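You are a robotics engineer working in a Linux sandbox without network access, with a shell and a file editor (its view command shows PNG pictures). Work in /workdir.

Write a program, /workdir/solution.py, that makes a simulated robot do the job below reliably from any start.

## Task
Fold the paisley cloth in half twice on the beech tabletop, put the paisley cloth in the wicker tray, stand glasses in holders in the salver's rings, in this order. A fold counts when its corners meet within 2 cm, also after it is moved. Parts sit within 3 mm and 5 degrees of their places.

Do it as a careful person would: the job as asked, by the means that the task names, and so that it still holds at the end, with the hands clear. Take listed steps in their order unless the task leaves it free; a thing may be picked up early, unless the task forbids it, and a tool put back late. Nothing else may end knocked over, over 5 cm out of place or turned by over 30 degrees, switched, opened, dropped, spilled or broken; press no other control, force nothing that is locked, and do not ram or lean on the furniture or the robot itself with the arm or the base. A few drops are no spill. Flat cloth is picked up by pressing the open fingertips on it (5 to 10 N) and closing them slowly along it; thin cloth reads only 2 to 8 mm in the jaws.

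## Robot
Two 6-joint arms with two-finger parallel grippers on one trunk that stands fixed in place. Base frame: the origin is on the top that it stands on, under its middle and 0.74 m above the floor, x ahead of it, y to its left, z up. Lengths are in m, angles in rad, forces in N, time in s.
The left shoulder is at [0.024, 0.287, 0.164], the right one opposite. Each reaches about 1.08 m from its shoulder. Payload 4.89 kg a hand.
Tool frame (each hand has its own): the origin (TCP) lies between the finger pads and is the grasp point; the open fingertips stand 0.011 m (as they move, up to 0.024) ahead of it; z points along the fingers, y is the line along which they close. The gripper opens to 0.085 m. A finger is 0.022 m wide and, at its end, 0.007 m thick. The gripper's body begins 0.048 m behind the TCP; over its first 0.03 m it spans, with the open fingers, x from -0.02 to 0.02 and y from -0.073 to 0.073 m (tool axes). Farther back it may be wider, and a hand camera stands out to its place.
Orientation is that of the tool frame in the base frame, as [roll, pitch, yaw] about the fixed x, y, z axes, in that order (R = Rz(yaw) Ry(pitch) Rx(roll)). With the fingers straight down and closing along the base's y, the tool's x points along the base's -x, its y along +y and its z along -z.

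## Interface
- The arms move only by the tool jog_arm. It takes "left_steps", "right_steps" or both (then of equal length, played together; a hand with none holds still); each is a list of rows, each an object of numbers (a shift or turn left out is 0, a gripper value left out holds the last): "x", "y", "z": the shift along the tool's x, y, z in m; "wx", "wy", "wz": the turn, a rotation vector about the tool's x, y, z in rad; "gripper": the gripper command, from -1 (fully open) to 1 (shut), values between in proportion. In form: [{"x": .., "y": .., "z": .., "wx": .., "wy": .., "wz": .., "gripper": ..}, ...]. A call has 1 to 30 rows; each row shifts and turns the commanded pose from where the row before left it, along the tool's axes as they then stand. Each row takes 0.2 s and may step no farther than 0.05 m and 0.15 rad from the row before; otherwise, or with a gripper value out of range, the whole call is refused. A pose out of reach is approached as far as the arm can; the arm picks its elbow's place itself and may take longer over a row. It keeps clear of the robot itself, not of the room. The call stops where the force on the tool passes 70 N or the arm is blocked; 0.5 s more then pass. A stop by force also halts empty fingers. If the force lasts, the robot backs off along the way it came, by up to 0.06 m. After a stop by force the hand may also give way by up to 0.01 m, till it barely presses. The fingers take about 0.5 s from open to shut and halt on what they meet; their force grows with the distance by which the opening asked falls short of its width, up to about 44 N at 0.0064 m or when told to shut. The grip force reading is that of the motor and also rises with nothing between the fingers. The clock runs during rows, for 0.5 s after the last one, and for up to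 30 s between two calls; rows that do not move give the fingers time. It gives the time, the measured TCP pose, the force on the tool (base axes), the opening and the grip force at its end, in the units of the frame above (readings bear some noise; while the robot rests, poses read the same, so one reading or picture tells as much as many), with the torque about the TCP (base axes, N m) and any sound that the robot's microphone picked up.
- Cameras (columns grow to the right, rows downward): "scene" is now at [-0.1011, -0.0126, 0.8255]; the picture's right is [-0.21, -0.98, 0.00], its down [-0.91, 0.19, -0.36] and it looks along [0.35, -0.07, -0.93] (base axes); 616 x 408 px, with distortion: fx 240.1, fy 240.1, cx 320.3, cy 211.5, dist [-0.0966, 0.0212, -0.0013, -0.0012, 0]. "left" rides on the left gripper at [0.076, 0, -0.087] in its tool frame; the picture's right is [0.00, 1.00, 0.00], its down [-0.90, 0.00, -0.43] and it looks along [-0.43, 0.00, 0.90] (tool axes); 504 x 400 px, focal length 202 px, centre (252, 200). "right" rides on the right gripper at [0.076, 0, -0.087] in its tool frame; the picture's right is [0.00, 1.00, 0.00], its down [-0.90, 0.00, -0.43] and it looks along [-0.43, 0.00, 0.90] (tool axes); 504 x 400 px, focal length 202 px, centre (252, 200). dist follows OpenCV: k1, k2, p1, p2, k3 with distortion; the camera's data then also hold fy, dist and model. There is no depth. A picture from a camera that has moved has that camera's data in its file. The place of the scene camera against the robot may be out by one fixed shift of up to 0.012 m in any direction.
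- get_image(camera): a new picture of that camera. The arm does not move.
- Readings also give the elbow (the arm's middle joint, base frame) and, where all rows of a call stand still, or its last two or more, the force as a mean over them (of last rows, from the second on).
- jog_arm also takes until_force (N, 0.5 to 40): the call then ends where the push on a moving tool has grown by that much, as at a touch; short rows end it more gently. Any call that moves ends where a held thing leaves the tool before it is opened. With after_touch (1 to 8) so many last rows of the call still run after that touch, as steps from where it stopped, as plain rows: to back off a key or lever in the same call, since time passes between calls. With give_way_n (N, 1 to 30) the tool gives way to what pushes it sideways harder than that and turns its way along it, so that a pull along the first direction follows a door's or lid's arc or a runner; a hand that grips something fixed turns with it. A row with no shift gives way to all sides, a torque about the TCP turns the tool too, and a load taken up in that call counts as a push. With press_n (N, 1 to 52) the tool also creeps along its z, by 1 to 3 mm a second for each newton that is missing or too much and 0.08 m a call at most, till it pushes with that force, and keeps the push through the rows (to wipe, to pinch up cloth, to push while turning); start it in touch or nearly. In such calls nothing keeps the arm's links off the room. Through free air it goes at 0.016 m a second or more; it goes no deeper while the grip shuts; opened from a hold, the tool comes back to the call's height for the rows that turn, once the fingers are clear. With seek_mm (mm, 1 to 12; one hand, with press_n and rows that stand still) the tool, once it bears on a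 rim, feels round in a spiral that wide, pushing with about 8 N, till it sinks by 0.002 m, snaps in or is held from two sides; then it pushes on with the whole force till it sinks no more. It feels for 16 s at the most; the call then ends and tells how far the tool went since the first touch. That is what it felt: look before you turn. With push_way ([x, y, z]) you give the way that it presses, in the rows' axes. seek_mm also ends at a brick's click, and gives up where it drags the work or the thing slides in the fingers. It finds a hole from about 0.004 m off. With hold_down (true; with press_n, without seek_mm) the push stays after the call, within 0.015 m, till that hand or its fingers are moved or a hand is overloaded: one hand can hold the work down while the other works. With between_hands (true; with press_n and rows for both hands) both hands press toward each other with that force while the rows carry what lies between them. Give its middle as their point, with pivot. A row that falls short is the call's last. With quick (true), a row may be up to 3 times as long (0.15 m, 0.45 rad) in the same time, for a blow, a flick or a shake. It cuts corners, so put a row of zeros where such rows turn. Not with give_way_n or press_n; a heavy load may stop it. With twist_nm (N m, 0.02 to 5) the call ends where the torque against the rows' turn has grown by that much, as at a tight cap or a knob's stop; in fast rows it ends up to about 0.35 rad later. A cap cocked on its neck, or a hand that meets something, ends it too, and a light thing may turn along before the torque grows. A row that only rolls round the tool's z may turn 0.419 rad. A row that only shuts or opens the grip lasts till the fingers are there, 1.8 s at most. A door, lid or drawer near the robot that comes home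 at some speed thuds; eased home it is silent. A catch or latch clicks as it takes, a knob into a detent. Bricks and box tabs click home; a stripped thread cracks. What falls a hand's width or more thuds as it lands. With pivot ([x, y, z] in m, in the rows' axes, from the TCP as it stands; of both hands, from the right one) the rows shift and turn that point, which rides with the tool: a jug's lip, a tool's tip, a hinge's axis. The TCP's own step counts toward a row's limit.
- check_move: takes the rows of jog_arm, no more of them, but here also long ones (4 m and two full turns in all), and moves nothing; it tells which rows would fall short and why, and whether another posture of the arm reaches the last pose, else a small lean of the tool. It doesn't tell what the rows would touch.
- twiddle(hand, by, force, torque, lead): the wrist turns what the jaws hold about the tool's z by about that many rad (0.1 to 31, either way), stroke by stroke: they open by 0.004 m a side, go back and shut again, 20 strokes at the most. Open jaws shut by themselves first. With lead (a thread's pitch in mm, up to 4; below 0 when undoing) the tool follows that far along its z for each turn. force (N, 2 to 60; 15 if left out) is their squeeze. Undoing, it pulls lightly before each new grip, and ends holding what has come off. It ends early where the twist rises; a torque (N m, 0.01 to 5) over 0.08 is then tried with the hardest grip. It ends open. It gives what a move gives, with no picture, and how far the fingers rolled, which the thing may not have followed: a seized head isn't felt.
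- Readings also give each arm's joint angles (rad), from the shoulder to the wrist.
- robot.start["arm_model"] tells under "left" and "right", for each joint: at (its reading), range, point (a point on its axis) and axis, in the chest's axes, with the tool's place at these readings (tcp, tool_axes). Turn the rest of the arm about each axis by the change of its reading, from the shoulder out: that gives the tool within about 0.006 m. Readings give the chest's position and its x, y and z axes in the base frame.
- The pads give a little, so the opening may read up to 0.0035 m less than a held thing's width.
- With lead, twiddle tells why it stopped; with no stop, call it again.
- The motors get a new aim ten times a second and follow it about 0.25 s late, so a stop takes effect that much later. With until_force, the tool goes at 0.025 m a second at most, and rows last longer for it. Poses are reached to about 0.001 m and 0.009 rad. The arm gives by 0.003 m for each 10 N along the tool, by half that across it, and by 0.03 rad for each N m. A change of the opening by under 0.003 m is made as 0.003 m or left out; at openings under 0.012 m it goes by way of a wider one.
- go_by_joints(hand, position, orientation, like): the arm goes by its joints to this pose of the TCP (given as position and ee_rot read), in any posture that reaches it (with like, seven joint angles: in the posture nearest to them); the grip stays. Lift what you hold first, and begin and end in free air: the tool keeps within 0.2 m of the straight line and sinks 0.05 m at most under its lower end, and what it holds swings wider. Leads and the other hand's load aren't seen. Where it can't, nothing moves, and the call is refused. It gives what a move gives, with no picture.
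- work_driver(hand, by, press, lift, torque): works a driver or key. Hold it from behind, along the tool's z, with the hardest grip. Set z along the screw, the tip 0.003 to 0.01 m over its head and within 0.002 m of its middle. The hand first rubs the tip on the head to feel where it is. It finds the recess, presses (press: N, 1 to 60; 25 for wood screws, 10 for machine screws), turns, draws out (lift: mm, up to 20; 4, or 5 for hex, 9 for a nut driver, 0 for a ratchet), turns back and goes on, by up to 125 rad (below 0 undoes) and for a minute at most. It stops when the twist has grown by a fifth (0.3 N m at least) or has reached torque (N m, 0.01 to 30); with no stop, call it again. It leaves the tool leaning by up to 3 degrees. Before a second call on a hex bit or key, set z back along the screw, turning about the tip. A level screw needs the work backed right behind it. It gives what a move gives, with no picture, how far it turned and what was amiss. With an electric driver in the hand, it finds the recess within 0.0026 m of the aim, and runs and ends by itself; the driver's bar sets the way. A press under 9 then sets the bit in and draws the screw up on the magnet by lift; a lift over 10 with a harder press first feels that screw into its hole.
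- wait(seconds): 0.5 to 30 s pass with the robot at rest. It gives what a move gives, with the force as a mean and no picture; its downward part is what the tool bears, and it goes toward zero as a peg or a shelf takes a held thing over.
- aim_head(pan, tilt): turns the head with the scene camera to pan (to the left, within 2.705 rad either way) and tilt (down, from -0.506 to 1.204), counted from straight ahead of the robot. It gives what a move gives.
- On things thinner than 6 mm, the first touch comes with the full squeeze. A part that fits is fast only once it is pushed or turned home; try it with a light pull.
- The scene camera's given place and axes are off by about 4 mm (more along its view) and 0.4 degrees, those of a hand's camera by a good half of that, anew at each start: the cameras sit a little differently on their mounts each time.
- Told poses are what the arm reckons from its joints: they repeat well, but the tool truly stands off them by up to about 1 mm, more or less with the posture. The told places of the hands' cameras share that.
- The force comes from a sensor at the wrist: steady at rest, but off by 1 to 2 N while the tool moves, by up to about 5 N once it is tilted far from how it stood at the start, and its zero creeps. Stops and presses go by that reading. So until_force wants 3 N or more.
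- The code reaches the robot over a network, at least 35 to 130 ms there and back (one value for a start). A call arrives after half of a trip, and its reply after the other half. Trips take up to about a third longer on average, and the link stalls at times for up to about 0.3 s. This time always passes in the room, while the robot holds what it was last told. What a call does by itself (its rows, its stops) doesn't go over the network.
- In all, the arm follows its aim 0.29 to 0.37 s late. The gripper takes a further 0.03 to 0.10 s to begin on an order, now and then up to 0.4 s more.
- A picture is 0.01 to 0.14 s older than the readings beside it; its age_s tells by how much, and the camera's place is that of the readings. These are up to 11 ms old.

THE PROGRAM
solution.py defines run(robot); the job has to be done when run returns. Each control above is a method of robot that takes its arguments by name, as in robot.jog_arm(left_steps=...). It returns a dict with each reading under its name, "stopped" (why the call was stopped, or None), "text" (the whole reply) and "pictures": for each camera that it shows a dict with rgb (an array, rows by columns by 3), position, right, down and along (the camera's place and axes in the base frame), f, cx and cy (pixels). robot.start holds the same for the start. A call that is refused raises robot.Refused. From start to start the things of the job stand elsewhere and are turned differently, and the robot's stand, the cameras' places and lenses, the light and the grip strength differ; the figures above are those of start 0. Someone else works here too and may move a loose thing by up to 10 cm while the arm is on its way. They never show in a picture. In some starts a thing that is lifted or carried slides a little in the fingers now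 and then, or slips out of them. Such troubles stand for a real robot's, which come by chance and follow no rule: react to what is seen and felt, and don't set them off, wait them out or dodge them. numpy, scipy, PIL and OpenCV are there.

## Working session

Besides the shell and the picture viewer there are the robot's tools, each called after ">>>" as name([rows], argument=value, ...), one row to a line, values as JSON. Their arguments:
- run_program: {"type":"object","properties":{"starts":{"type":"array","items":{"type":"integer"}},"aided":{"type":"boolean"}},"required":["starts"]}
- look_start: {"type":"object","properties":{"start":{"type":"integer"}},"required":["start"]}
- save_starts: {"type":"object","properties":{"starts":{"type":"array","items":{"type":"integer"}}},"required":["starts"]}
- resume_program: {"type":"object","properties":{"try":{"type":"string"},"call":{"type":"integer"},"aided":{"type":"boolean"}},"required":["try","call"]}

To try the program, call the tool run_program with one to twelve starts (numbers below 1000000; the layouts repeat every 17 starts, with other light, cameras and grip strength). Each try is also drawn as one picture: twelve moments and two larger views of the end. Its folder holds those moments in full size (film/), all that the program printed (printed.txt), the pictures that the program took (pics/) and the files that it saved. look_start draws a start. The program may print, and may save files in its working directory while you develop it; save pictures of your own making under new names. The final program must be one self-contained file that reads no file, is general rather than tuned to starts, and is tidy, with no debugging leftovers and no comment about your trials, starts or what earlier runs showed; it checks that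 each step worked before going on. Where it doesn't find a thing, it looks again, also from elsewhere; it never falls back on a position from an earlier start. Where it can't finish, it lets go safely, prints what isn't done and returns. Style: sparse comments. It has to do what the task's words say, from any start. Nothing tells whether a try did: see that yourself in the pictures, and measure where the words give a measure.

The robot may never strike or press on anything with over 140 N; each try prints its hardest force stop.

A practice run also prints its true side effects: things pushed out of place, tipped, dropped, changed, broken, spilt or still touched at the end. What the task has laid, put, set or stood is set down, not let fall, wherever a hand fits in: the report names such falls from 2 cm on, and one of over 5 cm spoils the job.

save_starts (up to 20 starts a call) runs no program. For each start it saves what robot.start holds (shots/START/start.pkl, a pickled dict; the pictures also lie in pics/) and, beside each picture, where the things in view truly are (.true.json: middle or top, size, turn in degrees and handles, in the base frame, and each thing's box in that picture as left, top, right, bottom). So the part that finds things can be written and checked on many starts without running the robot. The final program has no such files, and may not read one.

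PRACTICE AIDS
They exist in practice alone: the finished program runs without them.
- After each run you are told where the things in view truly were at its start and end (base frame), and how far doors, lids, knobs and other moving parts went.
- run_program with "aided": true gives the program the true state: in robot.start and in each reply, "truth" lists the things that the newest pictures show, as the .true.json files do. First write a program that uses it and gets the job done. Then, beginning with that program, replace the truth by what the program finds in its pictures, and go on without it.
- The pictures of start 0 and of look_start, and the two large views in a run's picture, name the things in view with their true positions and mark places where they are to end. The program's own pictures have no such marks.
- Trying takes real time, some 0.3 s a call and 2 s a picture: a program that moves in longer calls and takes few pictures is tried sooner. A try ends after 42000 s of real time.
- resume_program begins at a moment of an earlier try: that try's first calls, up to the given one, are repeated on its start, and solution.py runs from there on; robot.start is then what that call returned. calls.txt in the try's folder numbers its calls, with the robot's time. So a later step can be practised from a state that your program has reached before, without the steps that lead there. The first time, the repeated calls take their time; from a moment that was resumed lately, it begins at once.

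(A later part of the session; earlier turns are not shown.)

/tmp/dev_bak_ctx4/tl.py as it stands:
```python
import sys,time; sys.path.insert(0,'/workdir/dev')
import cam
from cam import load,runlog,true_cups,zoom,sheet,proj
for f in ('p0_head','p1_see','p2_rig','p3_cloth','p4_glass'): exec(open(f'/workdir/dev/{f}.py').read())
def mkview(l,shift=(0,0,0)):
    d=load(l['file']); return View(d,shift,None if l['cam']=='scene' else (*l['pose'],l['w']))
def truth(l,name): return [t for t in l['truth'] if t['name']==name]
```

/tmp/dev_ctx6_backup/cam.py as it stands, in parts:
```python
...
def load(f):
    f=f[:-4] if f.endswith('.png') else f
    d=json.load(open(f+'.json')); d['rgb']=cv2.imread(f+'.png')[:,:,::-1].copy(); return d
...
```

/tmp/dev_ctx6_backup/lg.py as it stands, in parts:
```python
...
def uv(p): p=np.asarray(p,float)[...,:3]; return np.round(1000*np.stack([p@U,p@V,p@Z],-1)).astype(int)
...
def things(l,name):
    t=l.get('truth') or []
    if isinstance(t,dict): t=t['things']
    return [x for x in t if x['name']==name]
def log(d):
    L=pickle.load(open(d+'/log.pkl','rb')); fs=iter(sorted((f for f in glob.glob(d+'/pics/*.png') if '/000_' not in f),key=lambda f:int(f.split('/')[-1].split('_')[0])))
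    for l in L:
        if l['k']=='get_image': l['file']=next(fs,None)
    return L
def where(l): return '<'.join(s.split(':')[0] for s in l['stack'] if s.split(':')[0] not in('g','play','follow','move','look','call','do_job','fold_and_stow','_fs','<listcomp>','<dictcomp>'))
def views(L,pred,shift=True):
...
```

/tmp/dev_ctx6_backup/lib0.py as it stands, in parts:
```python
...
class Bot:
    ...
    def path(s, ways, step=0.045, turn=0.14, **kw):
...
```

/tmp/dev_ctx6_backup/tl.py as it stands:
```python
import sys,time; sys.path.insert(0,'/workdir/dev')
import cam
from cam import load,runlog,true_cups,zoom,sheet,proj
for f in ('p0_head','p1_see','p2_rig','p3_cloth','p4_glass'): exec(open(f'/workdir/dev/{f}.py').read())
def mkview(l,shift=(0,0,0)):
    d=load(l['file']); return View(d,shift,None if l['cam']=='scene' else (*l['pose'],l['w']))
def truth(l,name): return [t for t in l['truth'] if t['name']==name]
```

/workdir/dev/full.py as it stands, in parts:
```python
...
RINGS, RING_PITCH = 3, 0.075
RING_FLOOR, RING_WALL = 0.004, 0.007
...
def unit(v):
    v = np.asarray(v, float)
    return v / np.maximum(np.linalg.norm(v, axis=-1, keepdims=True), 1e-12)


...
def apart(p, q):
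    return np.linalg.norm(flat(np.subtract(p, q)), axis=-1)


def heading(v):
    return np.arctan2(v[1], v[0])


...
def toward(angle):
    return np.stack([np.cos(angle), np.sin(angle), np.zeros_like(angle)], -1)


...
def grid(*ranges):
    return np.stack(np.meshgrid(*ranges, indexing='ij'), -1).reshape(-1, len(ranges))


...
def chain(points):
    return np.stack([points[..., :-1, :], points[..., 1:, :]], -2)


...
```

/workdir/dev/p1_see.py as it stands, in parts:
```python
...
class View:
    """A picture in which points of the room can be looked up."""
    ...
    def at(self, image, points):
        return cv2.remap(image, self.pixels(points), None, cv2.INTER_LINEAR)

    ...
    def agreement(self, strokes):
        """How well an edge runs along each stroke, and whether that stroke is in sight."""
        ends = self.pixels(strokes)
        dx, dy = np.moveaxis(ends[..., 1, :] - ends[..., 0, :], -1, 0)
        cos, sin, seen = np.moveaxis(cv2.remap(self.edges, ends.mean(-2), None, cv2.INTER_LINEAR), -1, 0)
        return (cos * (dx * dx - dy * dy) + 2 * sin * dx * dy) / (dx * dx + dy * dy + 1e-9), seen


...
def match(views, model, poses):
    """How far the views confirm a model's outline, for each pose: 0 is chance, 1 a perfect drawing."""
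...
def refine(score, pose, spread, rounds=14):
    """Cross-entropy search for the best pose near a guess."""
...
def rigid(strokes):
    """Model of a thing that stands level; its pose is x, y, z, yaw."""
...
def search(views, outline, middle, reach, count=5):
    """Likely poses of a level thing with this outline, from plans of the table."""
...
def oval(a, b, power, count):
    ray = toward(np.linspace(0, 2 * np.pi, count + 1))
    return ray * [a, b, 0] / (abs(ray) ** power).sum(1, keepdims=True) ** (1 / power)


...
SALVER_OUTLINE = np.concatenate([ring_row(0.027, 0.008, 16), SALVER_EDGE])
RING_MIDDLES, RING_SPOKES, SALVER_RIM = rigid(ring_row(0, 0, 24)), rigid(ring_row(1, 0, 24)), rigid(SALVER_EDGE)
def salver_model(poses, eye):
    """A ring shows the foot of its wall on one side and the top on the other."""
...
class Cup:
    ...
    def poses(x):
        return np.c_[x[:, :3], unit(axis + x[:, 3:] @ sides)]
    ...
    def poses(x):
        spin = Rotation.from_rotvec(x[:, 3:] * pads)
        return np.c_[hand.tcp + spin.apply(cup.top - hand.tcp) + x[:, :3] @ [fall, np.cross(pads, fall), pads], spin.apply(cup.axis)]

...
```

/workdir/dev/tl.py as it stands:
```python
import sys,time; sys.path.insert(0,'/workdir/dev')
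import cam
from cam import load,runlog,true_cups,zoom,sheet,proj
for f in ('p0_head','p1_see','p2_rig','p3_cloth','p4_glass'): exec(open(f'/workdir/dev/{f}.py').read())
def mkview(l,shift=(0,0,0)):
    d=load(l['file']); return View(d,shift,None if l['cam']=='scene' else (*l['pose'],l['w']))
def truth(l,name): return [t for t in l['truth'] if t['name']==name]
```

View /tmp/m.png

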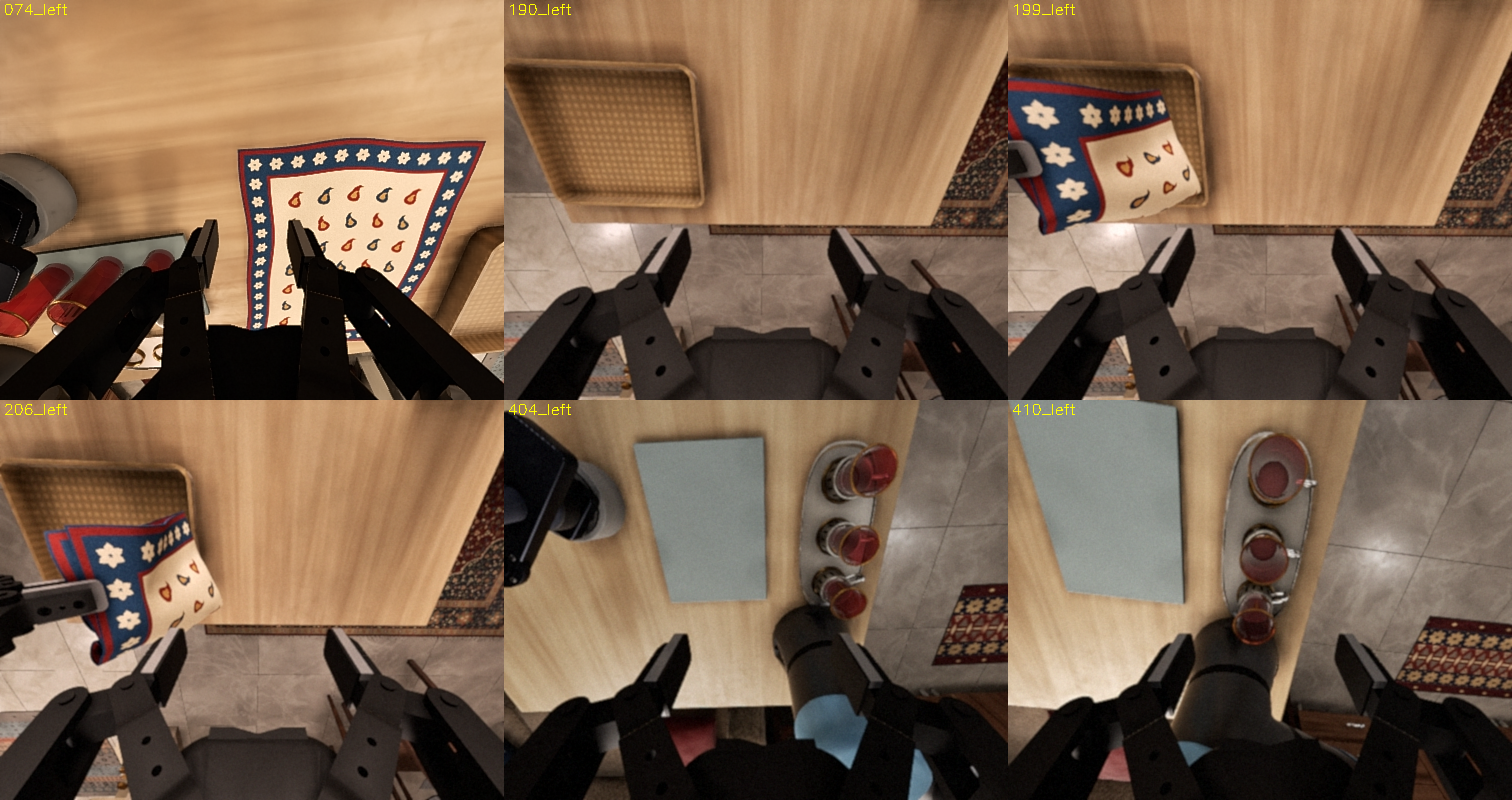

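```bash
cd /workdir/dev && cat > t40.py <<'E'
from lg import *
import tl
from tl import cv2, View
# colours of the cloth's parts in the calibrate views
import os
rows=[]
for d in sorted(glob.glob('runs/0[12][0-9]_start*')):
    if not os.path.exists(d+'/log.pkl') or d[5:8] not in('019','020','021','018'): continue
    try: L=log(d)
    except Exception: continue
    T=[things(l,'paisley cloth') for l in L if things(l,'paisley cloth')]
    if not T: continue
    c=np.array(T[0][0]['own_corners'])
    for hand in('left','right'):
        vs=views(L,lambda l:'calibrate' in where(l) and l['kw']['camera']==hand)
        if not vs: continue
        a,b=tl.unit(c[1]-c[0]),tl.unit(c[2]-c[1]); m=c.mean(0)
        P=m+tl.grid(np.arange(-.19,.19,.002),np.arange(-.24,.24,.002))@np.array([a,b])
        ins=np.minimum(.15-abs((P-m)@a),.2-abs((P-m)@b)); P=P.reshape(190,240,3); ins=ins.reshape(190,240)
        out={k:[] for k in('blue','red','cream','wood')}
        for v in vs[:3]:
            C=np.log(v.at(v.rgb,P)+8); ok=v.at(v.clear,P)>.99
            B=C[ok&(ins>.01)&(ins<.028)]; out['blue'].append(B[B[:,0]<np.percentile(B[:,0],30)])
            B=C[ok&(ins>-.003)&(ins<.008)]; k=B[:,0]-B[:,1]; out['red'].append(B[k>np.percentile(k,70)])
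            out['cream'].append(C[ok&(ins>.05)]); out['wood'].append(C[ok&(ins<-.01)])
        M={k:np.median(np.concatenate(x),0) for k,x in out.items()}
        rows.append((d[5:],hand,M))
        print(d[5:].ljust(13),hand[0],' '.join('%s g%.1f r-g %5.2f b-g %5.2f |'%(k[0],x[1],x[0]-x[1],x[2]-x[1]) for k,x in M.items()))
pickle.dump(rows,open('/tmp/col.pkl','wb'))
E
python t40.py 2>&1 | awk '!s[substr($1,5) $2]++' | tail -60
```

```text
019_start1    l b g4.1 r-g -0.39 b-g  0.35 | r g3.9 r-g  0.86 b-g  0.07 | c g5.3 r-g  0.06 b-g -0.12 | w g5.0 r-g  0.17 b-g -0.27 |
019_start1    r b g4.2 r-g -0.39 b-g  0.34 | r g3.9 r-g  0.86 b-g  0.07 | c g5.3 r-g  0.07 b-g -0.13 | w g5.0 r-g  0.19 b-g -0.29 |
019_start13   l b g4.3 r-g -0.40 b-g  0.32 | r g4.0 r-g  0.88 b-g  0.04 | c g5.4 r-g  0.06 b-g -0.13 | w g5.1 r-g  0.16 b-g -0.27 |
019_start13   r b g4.2 r-g -0.37 b-g  0.32 | r g4.0 r-g  0.81 b-g  0.04 | c g5.4 r-g  0.06 b-g -0.14 | w g5.1 r-g  0.17 b-g -0.29 |
019_start14   l b g4.3 r-g -0.44 b-g  0.39 | r g4.0 r-g  0.84 b-g  0.08 | c g5.4 r-g  0.02 b-g -0.09 | w g5.2 r-g  0.12 b-g -0.22 |
019_start14   r b g4.2 r-g -0.38 b-g  0.40 | r g4.0 r-g  0.74 b-g  0.18 | c g5.3 r-g  0.03 b-g -0.08 | w g5.0 r-g  0.13 b-g -0.21 |
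019_start15   l b g4.2 r-g -0.40 b-g  0.35 | r g3.9 r-g  0.89 b-g  0.04 | c g5.4 r-g  0.08 b-g -0.13 | w g5.1 r-g  0.18 b-g -0.26 |
019_start15   r b g4.2 r-g -0.41 b-g  0.36 | r g4.0 r-g  0.86 b-g  0.07 | c g5.4 r-g  0.05 b-g -0.12 | w g5.1 r-g  0.16 b-g -0.23 |
019_start16   l b g4.0 r-g -0.43 b-g  0.36 | r g3.7 r-g  0.85 b-g  0.06 | c g5.3 r-g  0.06 b-g -0.14 | w g4.9 r-g  0.18 b-g -0.28 |
019_start16   r b g4.0 r-g -0.41 b-g  0.38 | r g3.7 r-g  0.87 b-g  0.07 | c g5.3 r-g  0.07 b-g -0.13 | w g4.9 r-g  0.19 b-g -0.26 |
019_start2    l b g4.5 r-g -0.40 b-g  0.36 | r g4.2 r-g  0.75 b-g  0.11 | c g5.5 r-g  0.04 b-g -0.09 | w g5.3 r-g  0.12 b-g -0.23 |
019_start2    r b g4.2 r-g -0.39 b-g  0.38 | r g4.0 r-g  0.80 b-g  0.09 | c g5.4 r-g  0.05 b-g -0.09 | w g5.1 r-g  0.14 b-g -0.23 |
019_start3    l b g4.5 r-g -0.37 b-g  0.32 | r g4.2 r-g  0.79 b-g  0.05 | c g5.4 r-g  0.04 b-g -0.09 | w g5.2 r-g  0.12 b-g -0.24 |
019_start3    r b g4.3 r-g -0.34 b-g  0.32 | r g4.1 r-g  0.85 b-g  0.05 | c g5.4 r-g  0.07 b-g -0.11 | w g5.1 r-g  0.16 b-g -0.27 |
019_start4    l b g4.1 r-g -0.42 b-g  0.44 | r g3.8 r-g  0.92 b-g  0.12 | c g5.4 r-g  0.07 b-g -0.09 | w g5.1 r-g  0.18 b-g -0.22 |
019_start4    r b g4.0 r-g -0.49 b-g  0.48 | r g3.7 r-g  0.88 b-g  0.17 | c g5.3 r-g  0.02 b-g -0.07 | w g5.0 r-g  0.14 b-g -0.19 |
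019_start5    l b g4.3 r-g -0.38 b-g  0.39 | r g4.1 r-g  0.82 b-g  0.11 | c g5.4 r-g  0.05 b-g -0.08 | w g5.1 r-g  0.15 b-g -0.22 |
019_start5    r b g4.1 r-g -0.37 b-g  0.40 | r g4.0 r-g  0.83 b-g  0.10 | c g5.3 r-g  0.05 b-g -0.08 | w g5.0 r-g  0.16 b-g -0.22 |
019_start6    l b g4.4 r-g -0.42 b-g  0.34 | r g4.2 r-g  0.79 b-g  0.05 | c g5.5 r-g  0.04 b-g -0.11 | w g5.3 r-g  0.13 b-g -0.25 |
019_start6    r b g4.3 r-g -0.36 b-g  0.33 | r g4.1 r-g  0.82 b-g  0.06 | c g5.4 r-g  0.07 b-g -0.12 | w g5.2 r-g  0.16 b-g -0.26 |
019_start7    l b g4.2 r-g -0.42 b-g  0.43 | r g3.9 r-g  0.86 b-g  0.13 | c g5.3 r-g  0.05 b-g -0.08 | w g5.1 r-g  0.15 b-g -0.20 |
019_start7    r b g4.2 r-g -0.35 b-g  0.41 | r g4.0 r-g  0.83 b-g  0.14 | c g5.4 r-g  0.07 b-g -0.10 | w g5.1 r-g  0.17 b-g -0.22 |
019_start9    l b g4.0 r-g -0.31 b-g  0.34 | r g3.9 r-g  0.81 b-g  0.10 | c g5.3 r-g  0.09 b-g -0.14 | w g4.9 r-g  0.21 b-g -0.29 |
019_start9    r b g4.1 r-g -0.38 b-g  0.36 | r g4.0 r-g  0.84 b-g  0.06 | c g5.4 r-g  0.07 b-g -0.14 | w g5.1 r-g  0.20 b-g -0.28 |
021_start102  l b g4.4 r-g -0.41 b-g  0.43 | r g4.2 r-g  0.68 b-g  0.18 | c g5.4 r-g  0.01 b-g -0.06 | w g5.1 r-g  0.10 b-g -0.17 |
021_start102  r b g4.4 r-g -0.47 b-g  0.41 | r g4.1 r-g  0.78 b-g  0.10 | c g5.5 r-g  0.01 b-g -0.09 | w g5.2 r-g  0.10 b-g -0.20 |
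021_start103  l b g4.3 r-g -0.40 b-g  0.41 | r g4.1 r-g  0.83 b-g  0.12 | c g5.5 r-g  0.04 b-g -0.08 | w g5.2 r-g  0.18 b-g -0.24 |
021_start103  r b g4.1 r-g -0.31 b-g  0.37 | r g3.9 r-g  0.87 b-g  0.05 | c g5.3 r-g  0.10 b-g -0.14 | w g5.0 r-g  0.23 b-g -0.27 |
021_start104  l b g4.1 r-g -0.36 b-g  0.34 | r g4.0 r-g  0.82 b-g  0.14 | c g5.3 r-g  0.07 b-g -0.13 | w g5.0 r-g  0.18 b-g -0.27 |
021_start104  r b g4.1 r-g -0.36 b-g  0.34 | r g3.9 r-g  0.90 b-g  0.03 | c g5.3 r-g  0.09 b-g -0.14 | w g5.1 r-g  0.20 b-g -0.29 |
021_start105  l b g4.3 r-g -0.46 b-g  0.45 | r g4.0 r-g  0.80 b-g  0.17 | c g5.4 r-g  0.03 b-g -0.08 | w g5.2 r-g  0.12 b-g -0.20 |
021_start105  r b g4.3 r-g -0.50 b-g  0.49 | r g4.0 r-g  0.79 b-g  0.21 | c g5.5 r-g -0.00 b-g -0.04 | w g5.2 r-g  0.10 b-g -0.16 |
021_start106  l b g4.2 r-g -0.36 b-g  0.35 | r g3.9 r-g  0.91 b-g  0.04 | c g5.4 r-g  0.09 b-g -0.13 | w g5.1 r-g  0.20 b-g -0.27 |
021_start106  r b g4.2 r-g -0.37 b-g  0.37 | r g3.9 r-g  0.82 b-g  0.13 | c g5.4 r-g  0.05 b-g -0.11 | w g5.1 r-g  0.18 b-g -0.24 |
021_start107  l b g4.1 r-g -0.26 b-g  0.30 | r g3.9 r-g  0.90 b-g  0.02 | c g5.3 r-g  0.14 b-g -0.16 | w g5.0 r-g  0.27 b-g -0.32 |
021_start107  r b g4.1 r-g -0.36 b-g  0.35 | r g3.8 r-g  0.90 b-g  0.06 | c g5.3 r-g  0.08 b-g -0.13 | w g5.0 r-g  0.21 b-g -0.28 |
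021_start108  l b g4.1 r-g -0.42 b-g  0.38 | r g3.8 r-g  0.86 b-g  0.09 | c g5.3 r-g  0.06 b-g -0.12 | w g5.0 r-g  0.17 b-g -0.25 |
021_start108  r b g4.0 r-g -0.37 b-g  0.37 | r g3.8 r-g  0.89 b-g  0.07 | c g5.2 r-g  0.08 b-g -0.13 | w g4.9 r-g  0.21 b-g -0.27 |
021_start109  l b g4.2 r-g -0.37 b-g  0.34 | r g4.0 r-g  0.80 b-g  0.05 | c g5.4 r-g  0.08 b-g -0.13 | w g5.2 r-g  0.18 b-g -0.28 |
021_start109  r b g4.2 r-g -0.40 b-g  0.37 | r g3.9 r-g  0.80 b-g  0.09 | c g5.3 r-g  0.04 b-g -0.10 | w g5.0 r-g  0.15 b-g -0.25 |
021_start110  l b g4.1 r-g -0.44 b-g  0.36 | r g3.8 r-g  0.85 b-g  0.02 | c g5.4 r-g  0.03 b-g -0.12 | w g5.0 r-g  0.15 b-g -0.28 |
021_start110  r b g4.1 r-g -0.41 b-g  0.36 | r g3.8 r-g  0.87 b-g  0.06 | c g5.3 r-g  0.05 b-g -0.13 | w g5.0 r-g  0.18 b-g -0.28 |
021_start112  l b g4.2 r-g -0.34 b-g  0.36 | r g4.0 r-g  0.86 b-g  0.06 | c g5.4 r-g  0.07 b-g -0.12 | w g5.1 r-g  0.20 b-g -0.27 |
021_start112  r b g4.0 r-g -0.40 b-g  0.38 | r g3.7 r-g  0.87 b-g  0.06 | c g5.2 r-g  0.08 b-g -0.12 | w g4.9 r-g  0.19 b-g -0.25 |
021_start115  l b g4.0 r-g -0.34 b-g  0.31 | r g3.7 r-g  0.81 b-g  0.05 | c g5.2 r-g  0.08 b-g -0.17 | w g4.8 r-g  0.21 b-g -0.30 |
021_start115  r b g4.0 r-g -0.33 b-g  0.29 | r g3.9 r-g  0.85 b-g  0.02 | c g5.3 r-g  0.10 b-g -0.20 | w g4.9 r-g  0.23 b-g -0.32 |
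021_start116  l b g4.2 r-g -0.31 b-g  0.25 | r g4.0 r-g  0.94 b-g -0.06 | c g5.4 r-g  0.13 b-g -0.18 | w g5.1 r-g  0.24 b-g -0.34 |
021_start116  r b g4.3 r-g -0.45 b-g  0.31 | r g4.1 r-g  0.78 b-g  0.01 | c g5.4 r-g  0.00 b-g -0.12 | w g5.2 r-g  0.11 b-g -0.28 |
```

```bash
cd /workdir/dev && cat > t41.py <<'E'
from lg import *
import tl
from tl import *
# dataset: pairs of survey views with the true salver pose and what stands in the rings
D=[]
for d in sorted(glob.glob('runs/021_start*')):
    L=log(d); st={}; pair=[]; sal=None; cups={}
    for l in L:
        st.update(l)
        t=things(l,'tea salver') if 'n' in l else []
        if t: sal=np.r_[t[0]['centre'][:2],0,np.radians(t[0]['yaw'])]
        if l['k']=='get_image' and l['kw']['camera']=='left' and (where(l).startswith('look_down<two_views<survey') or where(l).startswith('look_down<locate<survey')) and t:
            h='left'; pair.append((l['file'],l['shift'][h],(np.array(st[h+'_position']),Rotation.from_euler('xyz',st[h+'_ee_rot']).as_matrix(),st[h+'_grip_width']),l['n'],where(l)))
            if len(pair)>=2 and pair[-1][3]-pair[-2][3]<5 and pair[-1][4]==pair[-2][4]:
                rings=sal[:3]+RING_PITCH*np.outer([-1,0,1],toward(sal[3]))
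                fill=[max([0]+[1+(nm=='ruby glass') for nm in('silver glass holder','ruby glass') for c in things(l,nm) if apart(c['centre'],r)<.02]) for r in rings]
                D.append(dict(run=d[5:],n=l['n'],views=[p[:3] for p in pair[-2:]],sal=sal,fill=fill,kind=where(l).split('<')[1])); pair=[]
pickle.dump(D,open('/tmp/sal.pkl','wb')); print(len(D))
from collections import defaultdict
S=defaultdict(list)
for e in D[::2]:
    vs=[View(load(f),s,h) for f,s,h in e['views']]
    if apart(np.mean([v.origin for v in vs],0),e['sal'][:3])>.2: continue
    A=[];
    for v in vs:
        a,s=v.agreement(salver_model(e['sal'][None],v.origin)); A.append((a[0],s[0]))
    a=sum(x[0] for x in A); s=sum(x[1] for x in A)
    S['rim',sum(e['fill'])//2].append(a[144:].sum()/max(s[144:].sum(),1))
    for k in range(3):
        for nm,o in(('outer',0),('inner',72)):
            sl=slice(o+24*k,o+24*k+24)
            if s[sl].sum()>20: S[nm,e['fill'][k]].append(a[sl].sum()/s[sl].sum())
for k in sorted(S): print(k,len(S[k]),np.percentile(S[k],[0,10,50,90]).round(2))
E
python t41.py; python - <<'E'
import os;os.chdir('/workdir/dev')
from lg import *
L=log('runs/021_start104'); print([things(l,'tea salver') for l in L if things(l,'tea salver')][0])
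E
```

```text
132
('inner', 0) 57 [0.52 0.58 0.66 0.71]
('inner', 1) 60 [-0.04  0.16  0.34  0.58]
('inner', 2) 69 [0.02 0.07 0.21 0.43]
('outer', 0) 57 [0.62 0.65 0.71 0.76]
('outer', 1) 60 [0.16 0.38 0.51 0.63]
('outer', 2) 69 [0.14 0.21 0.39 0.45]
('rim', 0) 18 [0.49 0.53 0.61 0.67]
('rim', 1) 12 [0.49 0.49 0.54 0.62]
('rim', 2) 18 [0.35 0.39 0.45 0.51]
('rim', 3) 14 [0.31 0.32 0.4  0.44]
[{'name': 'tea salver', 'centre': [0.211, -0.3, 0.006], 'size': [0.234, 0.104, 0.011], 'yaw': 44.0, 'tilt': 0, 'foot_top_z': [0.0, 0.011]}]
```

```bash
cd /workdir/dev && cat > t42.py <<'E'
from lg import *
from tl import *
D=pickle.load(open('/tmp/sal.pkl','rb'))
RIM2=rigid(chain(oval(0.119, 0.0524, 3.0, 60) + 0.008 * Z))
def mk(arc,n,top,rim):
    def model(poses, eye):
        middle = poses[:, None, :3] + RING_PITCH * np.array([-1,0,1])[:,None] * toward(poses[:, 3:])
        spokes = toward(heading((eye - middle).T).T[..., None] + np.linspace(-arc, arc, n+1))
        out=[chain(middle[:, :, None] + r * spokes + z * Z).reshape(len(poses), -1, 2, 3) for r,z in [(0.0286,RING_FLOOR)]+top]
        return np.concatenate(out+[rim(poses,eye)],1)
    return model
M={'full':salver_model,'a':mk(1.4,10,[],SALVER_RIM),'b':mk(1.4,10,[],RIM2),'c':mk(1.6,12,[(0.0286,0.0113)],RIM2),'d':mk(2.,14,[],RIM2)}
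from collections import defaultdict
S=defaultdict(list)
for e in D[1::2]:
    vs=[View(load(f),s,h) for f,s,h in e['views']]
    if apart(np.mean([v.origin for v in vs],0),e['sal'][:3])>.2: continue
    cands=search(vs,SALVER_OUTLINE,e['sal'],.12,3)
    f=sum(e['fill']); g=0 if f<2 else 1 if f<4 else 2
    S['rank',g].append([([k for k,c in enumerate(cands) if apart(c[:3],e['sal'][:3])<.01]+[9])[0]])
    for k,m in M.items():
        sc=lambda p: match(vs,m,p)
        p,s=refine(sc,e['sal'],[.004,.004,0,.032],10)
        false=[refine(sc,c,[.004,.004,0,.032],6)[1] for c in [c for c in cands if apart(c[:3],e['sal'][:3])>.02][:2]]
        S[k,g].append([s,max(false+[0]),1000*apart(p[:3],e['sal'][:3]),abs(np.degrees(p[3]-e['sal'][3]))])
for k in sorted(S):
    x=np.array(S[k]); print(k,len(x),x.ravel() if k[0]=='rank' else ('true',np.percentile(x[:,0],[0,50]).round(2),'false',x[:,1].max().round(2),'margin',(x[:,0]-x[:,1]).min().round(2),'err',np.percentile(x[:,2],[50,100]).round(1),np.percentile(x[:,3],[50,100]).round(1)))
E
time python t42.py
```

```text
('a', 0) 19 ('true', array([0.43, 0.54]), 'false', np.float64(0.32), 'margin', np.float64(0.25), 'err', array([3. , 3.8]), array([0.5, 1. ]))
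('a', 1) 12 ('true', array([0.37, 0.51]), 'false', np.float64(0.31), 'margin', np.float64(0.17), 'err', array([2.6, 3.8]), array([0.6, 1.2]))
('a', 2) 33 ('true', array([0.35, 0.43]), 'false', np.float64(0.29), 'margin', np.float64(0.14), 'err', array([2.2, 4.6]), array([0.8, 1.8]))
('b', 0) 19 ('true', array([0.44, 0.53]), 'false', np.float64(0.29), 'margin', np.float64(0.27), 'err', array([2.8, 4.1]), array([0.2, 1. ]))
('b', 1) 12 ('true', array([0.39, 0.5 ]), 'false', np.float64(0.28), 'margin', np.float64(0.22), 'err', array([2.5, 3.6]), array([0.5, 1.3]))
('b', 2) 33 ('true', array([0.32, 0.4 ]), 'false', np.float64(0.25), 'margin', np.float64(0.14), 'err', array([2.2, 3.9]), array([0.4, 2.7]))
('c', 0) 19 ('true', array([0.41, 0.54]), 'false', np.float64(0.33), 'margin', np.float64(0.2), 'err', array([3.3, 4.7]), array([0.3, 0.9]))
('c', 1) 12 ('true', array([0.39, 0.51]), 'false', np.float64(0.33), 'margin', np.float64(0.17), 'err', array([3.1, 4. ]), array([0.4, 1.5]))
('c', 2) 33 ('true', array([0.38, 0.45]), 'false', np.float64(0.32), 'margin', np.float64(0.12), 'err', array([2.4, 4.3]), array([0.4, 2.4]))
('d', 0) 19 ('true', array([0.44, 0.54]), 'false', np.float64(0.29), 'margin', np.float64(0.25), 'err', array([2.7, 3.9]), array([0.3, 0.9]))
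('d', 1) 12 ('true', array([0.4, 0.5]), 'false', np.float64(0.29), 'margin', np.float64(0.2), 'err', array([2.4, 3.6]), array([0.4, 1.2]))
('d', 2) 33 ('true', array([0.31, 0.38]), 'false', np.float64(0.26), 'margin', np.float64(0.13), 'err', array([2.4, 4. ]), array([0.5, 2.7]))
('full', 0) 19 ('true', array([0.4 , 0.53]), 'false', np.float64(0.42), 'margin', np.float64(0.08), 'err', array([2. , 3.5]), array([0.4, 0.9]))
('full', 1) 12 ('true', array([0.21, 0.3 ]), 'false', np.float64(0.28), 'margin', np.float64(0.05), 'err', array([2.9, 4.7]), array([0.5, 2.4]))
('full', 2) 33 ('true', array([0.14, 0.24]), 'false', np.float64(0.25), 'margin', np.float64(0.03), 'err', array([2.6, 4.9]), array([0.6, 2. ]))
('rank', 0) 19 [0 0 0 0 0 0 0 0 0 0 0 0 0 0 0 0 0 0 0]
('rank', 1) 12 [0 0 0 0 0 0 0 0 0 0 0 0]
('rank', 2) 33 [0 0 0 0 0 9 9 0 0 0 0 0 0 0 0 0 0 0 0 0 0 0 0 0 0 0 0 0 0 0 0 0 0]
real	1m52.342s
user	1m51.343s
sys	0m1.064s
```

```bash
cd /workdir/dev && cat > t43.py <<'E'
from lg import *
from tl import *
D=pickle.load(open('/tmp/sal.pkl','rb'))
def mk(r,rimz=.008,a=.119,b=.0524):
    rim=rigid(chain(oval(a, b, 3.0, 36) + rimz * Z))
    def model(poses, eye):
        middle = poses[:, None, :3] + RING_PITCH * np.array([-1,0,1])[:,None] * toward(poses[:, 3:])
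        spokes = toward(heading((eye - middle).T).T[..., None] + np.linspace(-1.4, 1.4, 11))
        return np.concatenate([chain(middle[:, :, None] + r * spokes + RING_FLOOR * Z).reshape(len(poses), -1, 2, 3),rim(poses,eye)],1)
    return model
M={'full':salver_model,'286':mk(.0286),'296':mk(.0296),'276':mk(.0276),'286z4':mk(.0286,.004),'286z11':mk(.0286,.011)}
from collections import defaultdict
S=defaultdict(list); ref={}
for e in D:
    if e['kind']!='two_views' : continue
    f=sum(e['fill']); g=0 if f<1 else 1 if f<4 else 2
    if g==1 or (g==2 and e['n']%2): continue
    vs=[View(load(f),s,h) for f,s,h in e['views']]
    if apart(np.mean([v.origin for v in vs],0),e['sal'][:3])>.2: continue
    for k,m in M.items():
        p,s=refine(lambda p: match(vs,m,p),e['sal'],[.003,.003,0,.02],7)
        if k=='full' and g==0: ref[e['run']]=p-e['sal']
        d=p-e['sal']-ref.get(e['run'],0)
        S[k,g].append([s,1000*d[:3]@U,1000*d[:3]@V,np.degrees(d[3])])
for k in sorted(S):
    x=np.array(S[k]); print(k,len(x),x.mean(0).round(2),x.std(0).round(2),x[:,0].min().round(2))
E
time python t43.py
```

```text
('276', 0) 27 [ 0.55  0.58  1.24 -0.16] [0.05 0.42 0.27 0.29] 0.42
('276', 2) 22 [ 0.47 -0.29  0.89 -0.33] [0.05 0.45 0.54 0.49] 0.39
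('286', 0) 27 [ 0.56  0.38  0.59 -0.15] [0.05 0.32 0.23 0.21] 0.43
('286', 2) 22 [ 0.47 -0.35  0.33 -0.41] [0.05 0.45 0.46 0.56] 0.38
('286z11', 0) 27 [0.55 0.31 0.86 0.04] [0.05 0.28 0.23 0.18] 0.41
('286z11', 2) 22 [ 0.46 -0.19  0.6  -0.37] [0.05 0.38 0.4  0.49] 0.37
('286z4', 0) 27 [ 0.55  0.44  0.21 -0.31] [0.05 0.52 0.34 0.32] 0.43
('286z4', 2) 22 [ 0.47 -0.51 -0.25 -0.36] [0.05 0.61 0.45 0.48] 0.39
('296', 0) 27 [ 0.56  0.22 -0.02 -0.16] [0.05 0.32 0.21 0.16] 0.43
('296', 2) 22 [ 0.46 -0.43 -0.28 -0.5 ] [0.05 0.48 0.43 0.62] 0.37
('full', 0) 27 [0.56 0.   0.   0.  ] [0.04 0.   0.   0.  ] 0.49
('full', 2) 22 [ 0.24 -0.16  1.15 -0.4 ] [0.05 0.76 1.03 0.8 ] 0.14
real	0m25.724s
user	0m25.120s
sys	0m0.784s
```

```bash
cd /workdir/dev && cat > a10.py <<'E'
from lg import *
# mean corner offsets by stage; everything in the final packet's frame where noted
R={}
for d in sorted(sum((glob.glob(f'runs/{r}_start*') for r in sys.argv[1:]),[])):
    L=log(d); S={}
    for l in L:
        if 'n' in l and things(l,'paisley cloth'):
            w=where(l); c=np.array(things(l,'paisley cloth')[0]['own_corners'])
            if 'look_down<first_fold' in w or 'cloth_near<first_fold' in w: S['1 fold1']=c
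            if w.startswith(('look_down<second_fold','look_down<cloth_near<second_fold')): S['2 fold2']=c
            if 'clamp<clamp_overhang<stow' in w: S['3 clamped']=c
            if 'stow' in w: S['4 laid']=c; tr=things(l,'wicker tray') or S.get('tr'); S['tr']=tr
    tr=S.pop('tr',None)
    for k,c in S.items():
        D=np.array([c[0]-c[1],c[3]-c[2],c[1]-c[2]])
        if k[0]=='4' and tr:
            y=np.radians((tr[0]['yaw']-45+45)%90-45); Rz=np.array([[np.cos(y),-np.sin(y),0],[np.sin(y),np.cos(y),0],[0,0,1]]); D=D@Rz
        x=uv(D)
        if k[0]=='1': x[2]=0
        R.setdefault(k,[]).append((d[5:],x,max(np.linalg.norm(a-b) for a in c for b in c) if k[0]!='1' else 0))
for k in sorted(R):
    X=np.array([x for _,x,_ in R[k]]); print(k,len(X))
    for j,nm in enumerate(('c0-c1','c3-c2','c1-c2')):
        if k[0]!='1' or j<2: print('   ',nm,'mean',X[:,j].mean(0).round(1),'sd',X[:,j].std(0).round(1),' '.join('%d,%d'%tuple(x[:2]) for x in X[:,j]))
    if k[0]!='1': print('    worst pair',[round(1000*m) for *_,m in R[k]])
print([d for d,*_ in R['1 fold1']])
E
python a10.py 021; python a10.py 020; cat t21.py
```

```text
1 fold1 11
    c0-c1 mean [-2.5 -2.   8.7] sd [2.6 1.7 3.5] 0,-3 1,-2 -4,-1 1,-3 -7,1 -1,-3 -2,-4 -6,1 -4,-1 -1,-4 -4,-3
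    c3-c2 mean [-2.1 -9.4 12.4] sd [3.8 1.4 0.9] -3,-10 -4,-9 -8,-8 -2,-9 -6,-8 -2,-9 4,-11 5,-12 -6,-7 -1,-9 0,-11
2 fold2 11
    c0-c1 mean [-1.4  8.5 -6.1] sd [1.2 3.3 2.5] -1,11 1,4 -3,6 -1,8 -2,2 -1,11 -1,13 -1,10 -1,8 -1,12 -4,8
    c3-c2 mean [ 1.4 -8.8  1.9] sd [3.3 1.3 0.3] -1,-9 1,-8 -3,-8 1,-8 -2,-8 1,-8 6,-11 7,-10 -3,-7 4,-9 4,-11
    c1-c2 mean [4.7 1.3 6.5] sd [2.2 3.  2.6] 1,3 3,1 7,-3 4,0 5,9 6,3 2,-1 5,1 6,-1 4,1 9,1
    worst pair [23, 14, 13, 17, 20, 22, 23, 21, 16, 23, 20]
3 clamped 11
    c0-c1 mean [ 1.6 -8.6 -5.5] sd [1.6 2.3 2.9] 1,-11 -1,-6 3,-6 2,-9 4,-4 0,-10 1,-11 3,-10 1,-9 0,-11 4,-8
    c3-c2 mean [-1.1  8.6  2.4] sd [3.4 1.1 1.5] 3,8 -1,8 1,9 -4,8 3,8 1,8 -6,10 -6,11 3,7 -2,9 -4,9
    c1-c2 mean [-6.2  0.2  9.5] sd [2.8 2.8 2.5] -2,-2 -5,2 -12,5 -7,1 -7,-6 -5,-1 -3,0 -6,-1 -7,4 -4,0 -10,0
    worst pair [22, 13, 16, 16, 22, 19, 21, 22, 16, 21, 18]
4 laid 11
    c0-c1 mean [  2.8 -14.5  -4.3] sd [0.9 2.1 2. ] 2,-16 2,-13 3,-11 2,-15 3,-10 3,-16 3,-17 4,-15 4,-15 1,-16 4,-16
    c3-c2 mean [-5.2 12.4  1.7] sd [4.1 4.4 0.7] -1,10 -6,14 1,11 -6,13 -3,14 -3,7 -11,16 -10,12 0,6 -10,23 -8,10
    c1-c2 mean [-10.1  13.2   5.5] sd [2.5 4.1 1.6] -5,9 -9,18 -12,16 -10,16 -11,9 -8,5 -9,15 -9,10 -11,15 -12,18 -15,14
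    worst pair [17, 21, 20, 19, 17, 18, 20, 18, 19, 25, 21]
['021_start102', '021_start103', '021_start104', '021_start105', '021_start106', '021_start107', '021_start108', '021_start109', '021_start110', '021_start112', '021_start115']
1 fold1 10
    c0-c1 mean [0.7 1.7 7.1] sd [26.   6.5  3.3] -72,3 6,0 11,1 12,12 -18,-14 13,1 11,2 18,10 11,1 15,1
    c3-c2 mean [-9.6 -2.  10.6] sd [19.4  3.9  3.8] -62,-2 4,-4 -4,-3 1,6 4,-7 -4,-1 -4,-5 -27,4 -4,-5 0,-3
2 fold2 9
    c0-c1 mean [ 0.4  3.3 -0.7] sd [31.8  7.9  4.6] -85,14 12,1 16,-7 -16,20 15,2 13,1 18,-3 13,1 18,1
    c3-c2 mean [-8.  -1.1  2.7] sd [21.   5.2  2. ] -63,-6 1,-2 2,8 6,-6 0,0 1,-4 -23,8 1,-5 3,-3
    c1-c2 mean [-6.4 -2.9  5.1] sd [15.6 10.9  3. ] 21,-23 -6,-3 -12,15 16,-15 -13,-4 -8,-4 -35,11 -8,-2 -13,-1
    worst pair [87, 12, 20, 25, 15, 14, 39, 13, 19]
3 clamped 8
    c0-c1 mean [-11.   -2.6  -3.4] sd [10.1  6.7  5.2] -11,-1 -16,7 15,-18 -14,-4 -13,-2 -18,2 -13,-1 -18,-4
    c3-c2 mean [0.8 1.4 3.9] sd [8.6 3.9 2. ] -2,2 -2,-6 -6,6 -1,2 -1,4 23,-4 -1,4 -4,3
    c1-c2 mean [ 7.9  2.8 10.1] sd [13.   8.2  2.8] 3,4 10,-11 -18,16 11,9 8,6 33,-8 6,3 10,3
    worst pair [12, 21, 25, 16, 14, 37, 15, 19]
4 laid 8
    c0-c1 mean [-8.8 -6.9 -3.4] sd [9.  8.1 2. ] -10,-2 -7,-1 14,-27 -13,-7 -11,-5 -16,0 -12,-5 -15,-8
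    c3-c2 mean [-6.4  2.8  2.1] sd [19.5  9.5  2. ] -53,20 0,-11 -9,14 -2,0 -2,2 21,-7 -3,3 -3,1
    c1-c2 mean [-0.4 11.4  6.1] sd [23.1 10.7  2.7] -51,24 3,-2 -18,29 9,16 5,10 33,-4 5,9 11,9
    worst pair [65, 13, 34, 19, 12, 34, 13, 18]
['020_start1', '020_start13', '020_start14', '020_start15', '020_start16', '020_start3', '020_start5', '020_start6', '020_start7', '020_start9']
from lg import *
from tl import *
import cv2
run=sys.argv[1]; rows=[]
for d in sys.argv[2:]:
    L=log(f'runs/{run}_start{d}'); tiles=[]
    for pred,pick in ((lambda l: where(l).startswith('look_down<clamp_overhang<second'),-1),(lambda l: where(l).startswith('look_down<second_fold'),-1),(lambda l: where(l).startswith('look_down<clamp_overhang<stow'),-1),(lambda l: where(l).startswith('look_down<stow'),-1)):
        ls=[l for l in L if l['k']=='get_image' and pred(l)]
        if not ls: tiles.append(np.zeros((300,330,3),np.uint8)); continue
        view=views(L,lambda l:l is ls[pick])[0]; t=things(ls[pick],'paisley cloth')[0]; m=flat(t['centre'])
        if not tiles: m=m-0.09*V
        a,b=np.meshgrid(np.arange(165,-165,-1)*.001,np.arange(150,-150,-1)*.001)
        plan=m+a[...,None]*V+b[...,None]*U+(0.004+0.005*(len(tiles)==3))*Z
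        im=np.uint8(view.at(view.rgb,plan)).copy()
        for k,c in enumerate(t['own_corners']):
            x,y=165-1000*(c-m)@V,150-1000*(c-m)@U; cv2.circle(im,(int(x),int(y)),2,(0,255,0),-1)
        cv2.putText(im,d,(3,15),0,.5,(255,255,0)); tiles.append(im)
    rows.append(np.hstack(tiles))
cv2.imwrite('/tmp/m.png',np.vstack(rows)[...,::-1])
```

```bash
cd /workdir/dev && cat > a11.py <<'E'
from lg import *
from tl import Rotation,unit,fingertip
R={}
for d in sorted(sum((glob.glob(f'runs/{r}_start*') for r in sys.argv[1:]),[])):
    L=log(d); st={}; S={}; c=None; c00=None
    for l in L:
        st.update(l)
        if 'n' in l and things(l,'paisley cloth'): c=np.array(things(l,'paisley cloth')[0]['own_corners'])
        if 'n' not in l and l.get('name')!='first_fold' or c is None: continue
        tip={h:np.array(st[h+'_position'])+.0245*Rotation.from_euler('xyz',st[h+'_ee_rot']).as_matrix()[:,2] for h in('left','right')} if 'left_position' in st else None
        w=where(l) if 'stack' in l else ''
        if 'press<pinch_near' in w and 'travel' in w: c00=c; a=unit(c[1]-c[0]+c[2]-c[3]); F=np.array([a,np.cross(Z,a),Z]).T
        if c00 is None: continue
        if 'pinch<pinch_near' in w: S['1 tip-corner0']=[tip['right']-c00[0],tip['left']-c00[3]]; S['2 corner-corner0']=[c[0]-c00[0],c[3]-c00[3]]
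        if w.startswith('bear<first_fold'): S['3 tip-far']=[tip['right']-c[1],tip['left']-c[2]]; S['4 corner-tip']=[c[0]-tip['right'],c[3]-tip['left']]; cl=c; S['5 far moved']=[c[1]-c00[1],c[2]-c00[2]]
        if l.get('name')=='first_fold' and l['k']=='ret':
            o=l['out']; S['6 far est err']=[o['bottoms']['right']-cl[1],o['bottoms']['left']-cl[2]]; S['7 top est err']=[o['tops']['right']-c[0],o['tops']['left']-c[3]]; S['8 result']=[c[0]-c[1],c[3]-c[2]]
    for k,x in S.items(): R.setdefault(k,[]).append(1000*np.array(x)@F)
for k in sorted(R):
    X=np.array(R[k]); print(k.ljust(17),len(X),'right',X[:,0].mean(0).round(1),X[:,0].std(0).round(1),' left',X[:,1].mean(0).round(1),X[:,1].std(0).round(1))
E
python a11.py 021; sed -i "s/look_down<clamp_overhang/look_down<clamp_overhang/" t21.py; python t21.py 021 103 105 109 110
```

```text
1 tip-corner0     11 right [17.  22.2 -0.1] [0.5 0.6 0.2]  left [ 17.2 -22.7   0. ] [1.3 1.2 0.4]
2 corner-corner0  11 right [15.7  2.4  0.1] [0.8 1.9 0.3]  left [17.3 -6.9  0.3] [1.2 1.8 0.4]
3 tip-far         11 right [-38.   19.5   2.4] [1.6 1.4 0.3]  left [-37.6 -25.5   3.6] [4.4 1.5 2.3]
4 corner-tip      11 right [ -1.1 -19.7  -0.1] [0.6 1.7 0.5]  left [-0.2 15.7  1.5] [0.5 2.4 0.8]
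5 far moved       11 right [-23.2   0.7   0. ] [4.  1.1 0. ]  left [-25.9   0.8   0. ] [4.7 1.  0. ]
6 far est err     11 right [-2.9  1.6 -1. ] [1.  0.6 0. ]  left [-3.  -1.3 -1. ] [1.2 1.5 0. ]
7 top est err     11 right [-1.5 -0.6 -9.7] [1.6 2.5 3.5]  left [  1.6   1.1 -13.4] [1.3 1.8 0.9]
8 result          11 right [-2.6 -1.8  8.7] [2.7 1.5 3.5]  left [-2.1 -9.5 12.4] [3.3 1.4 0.9]
```

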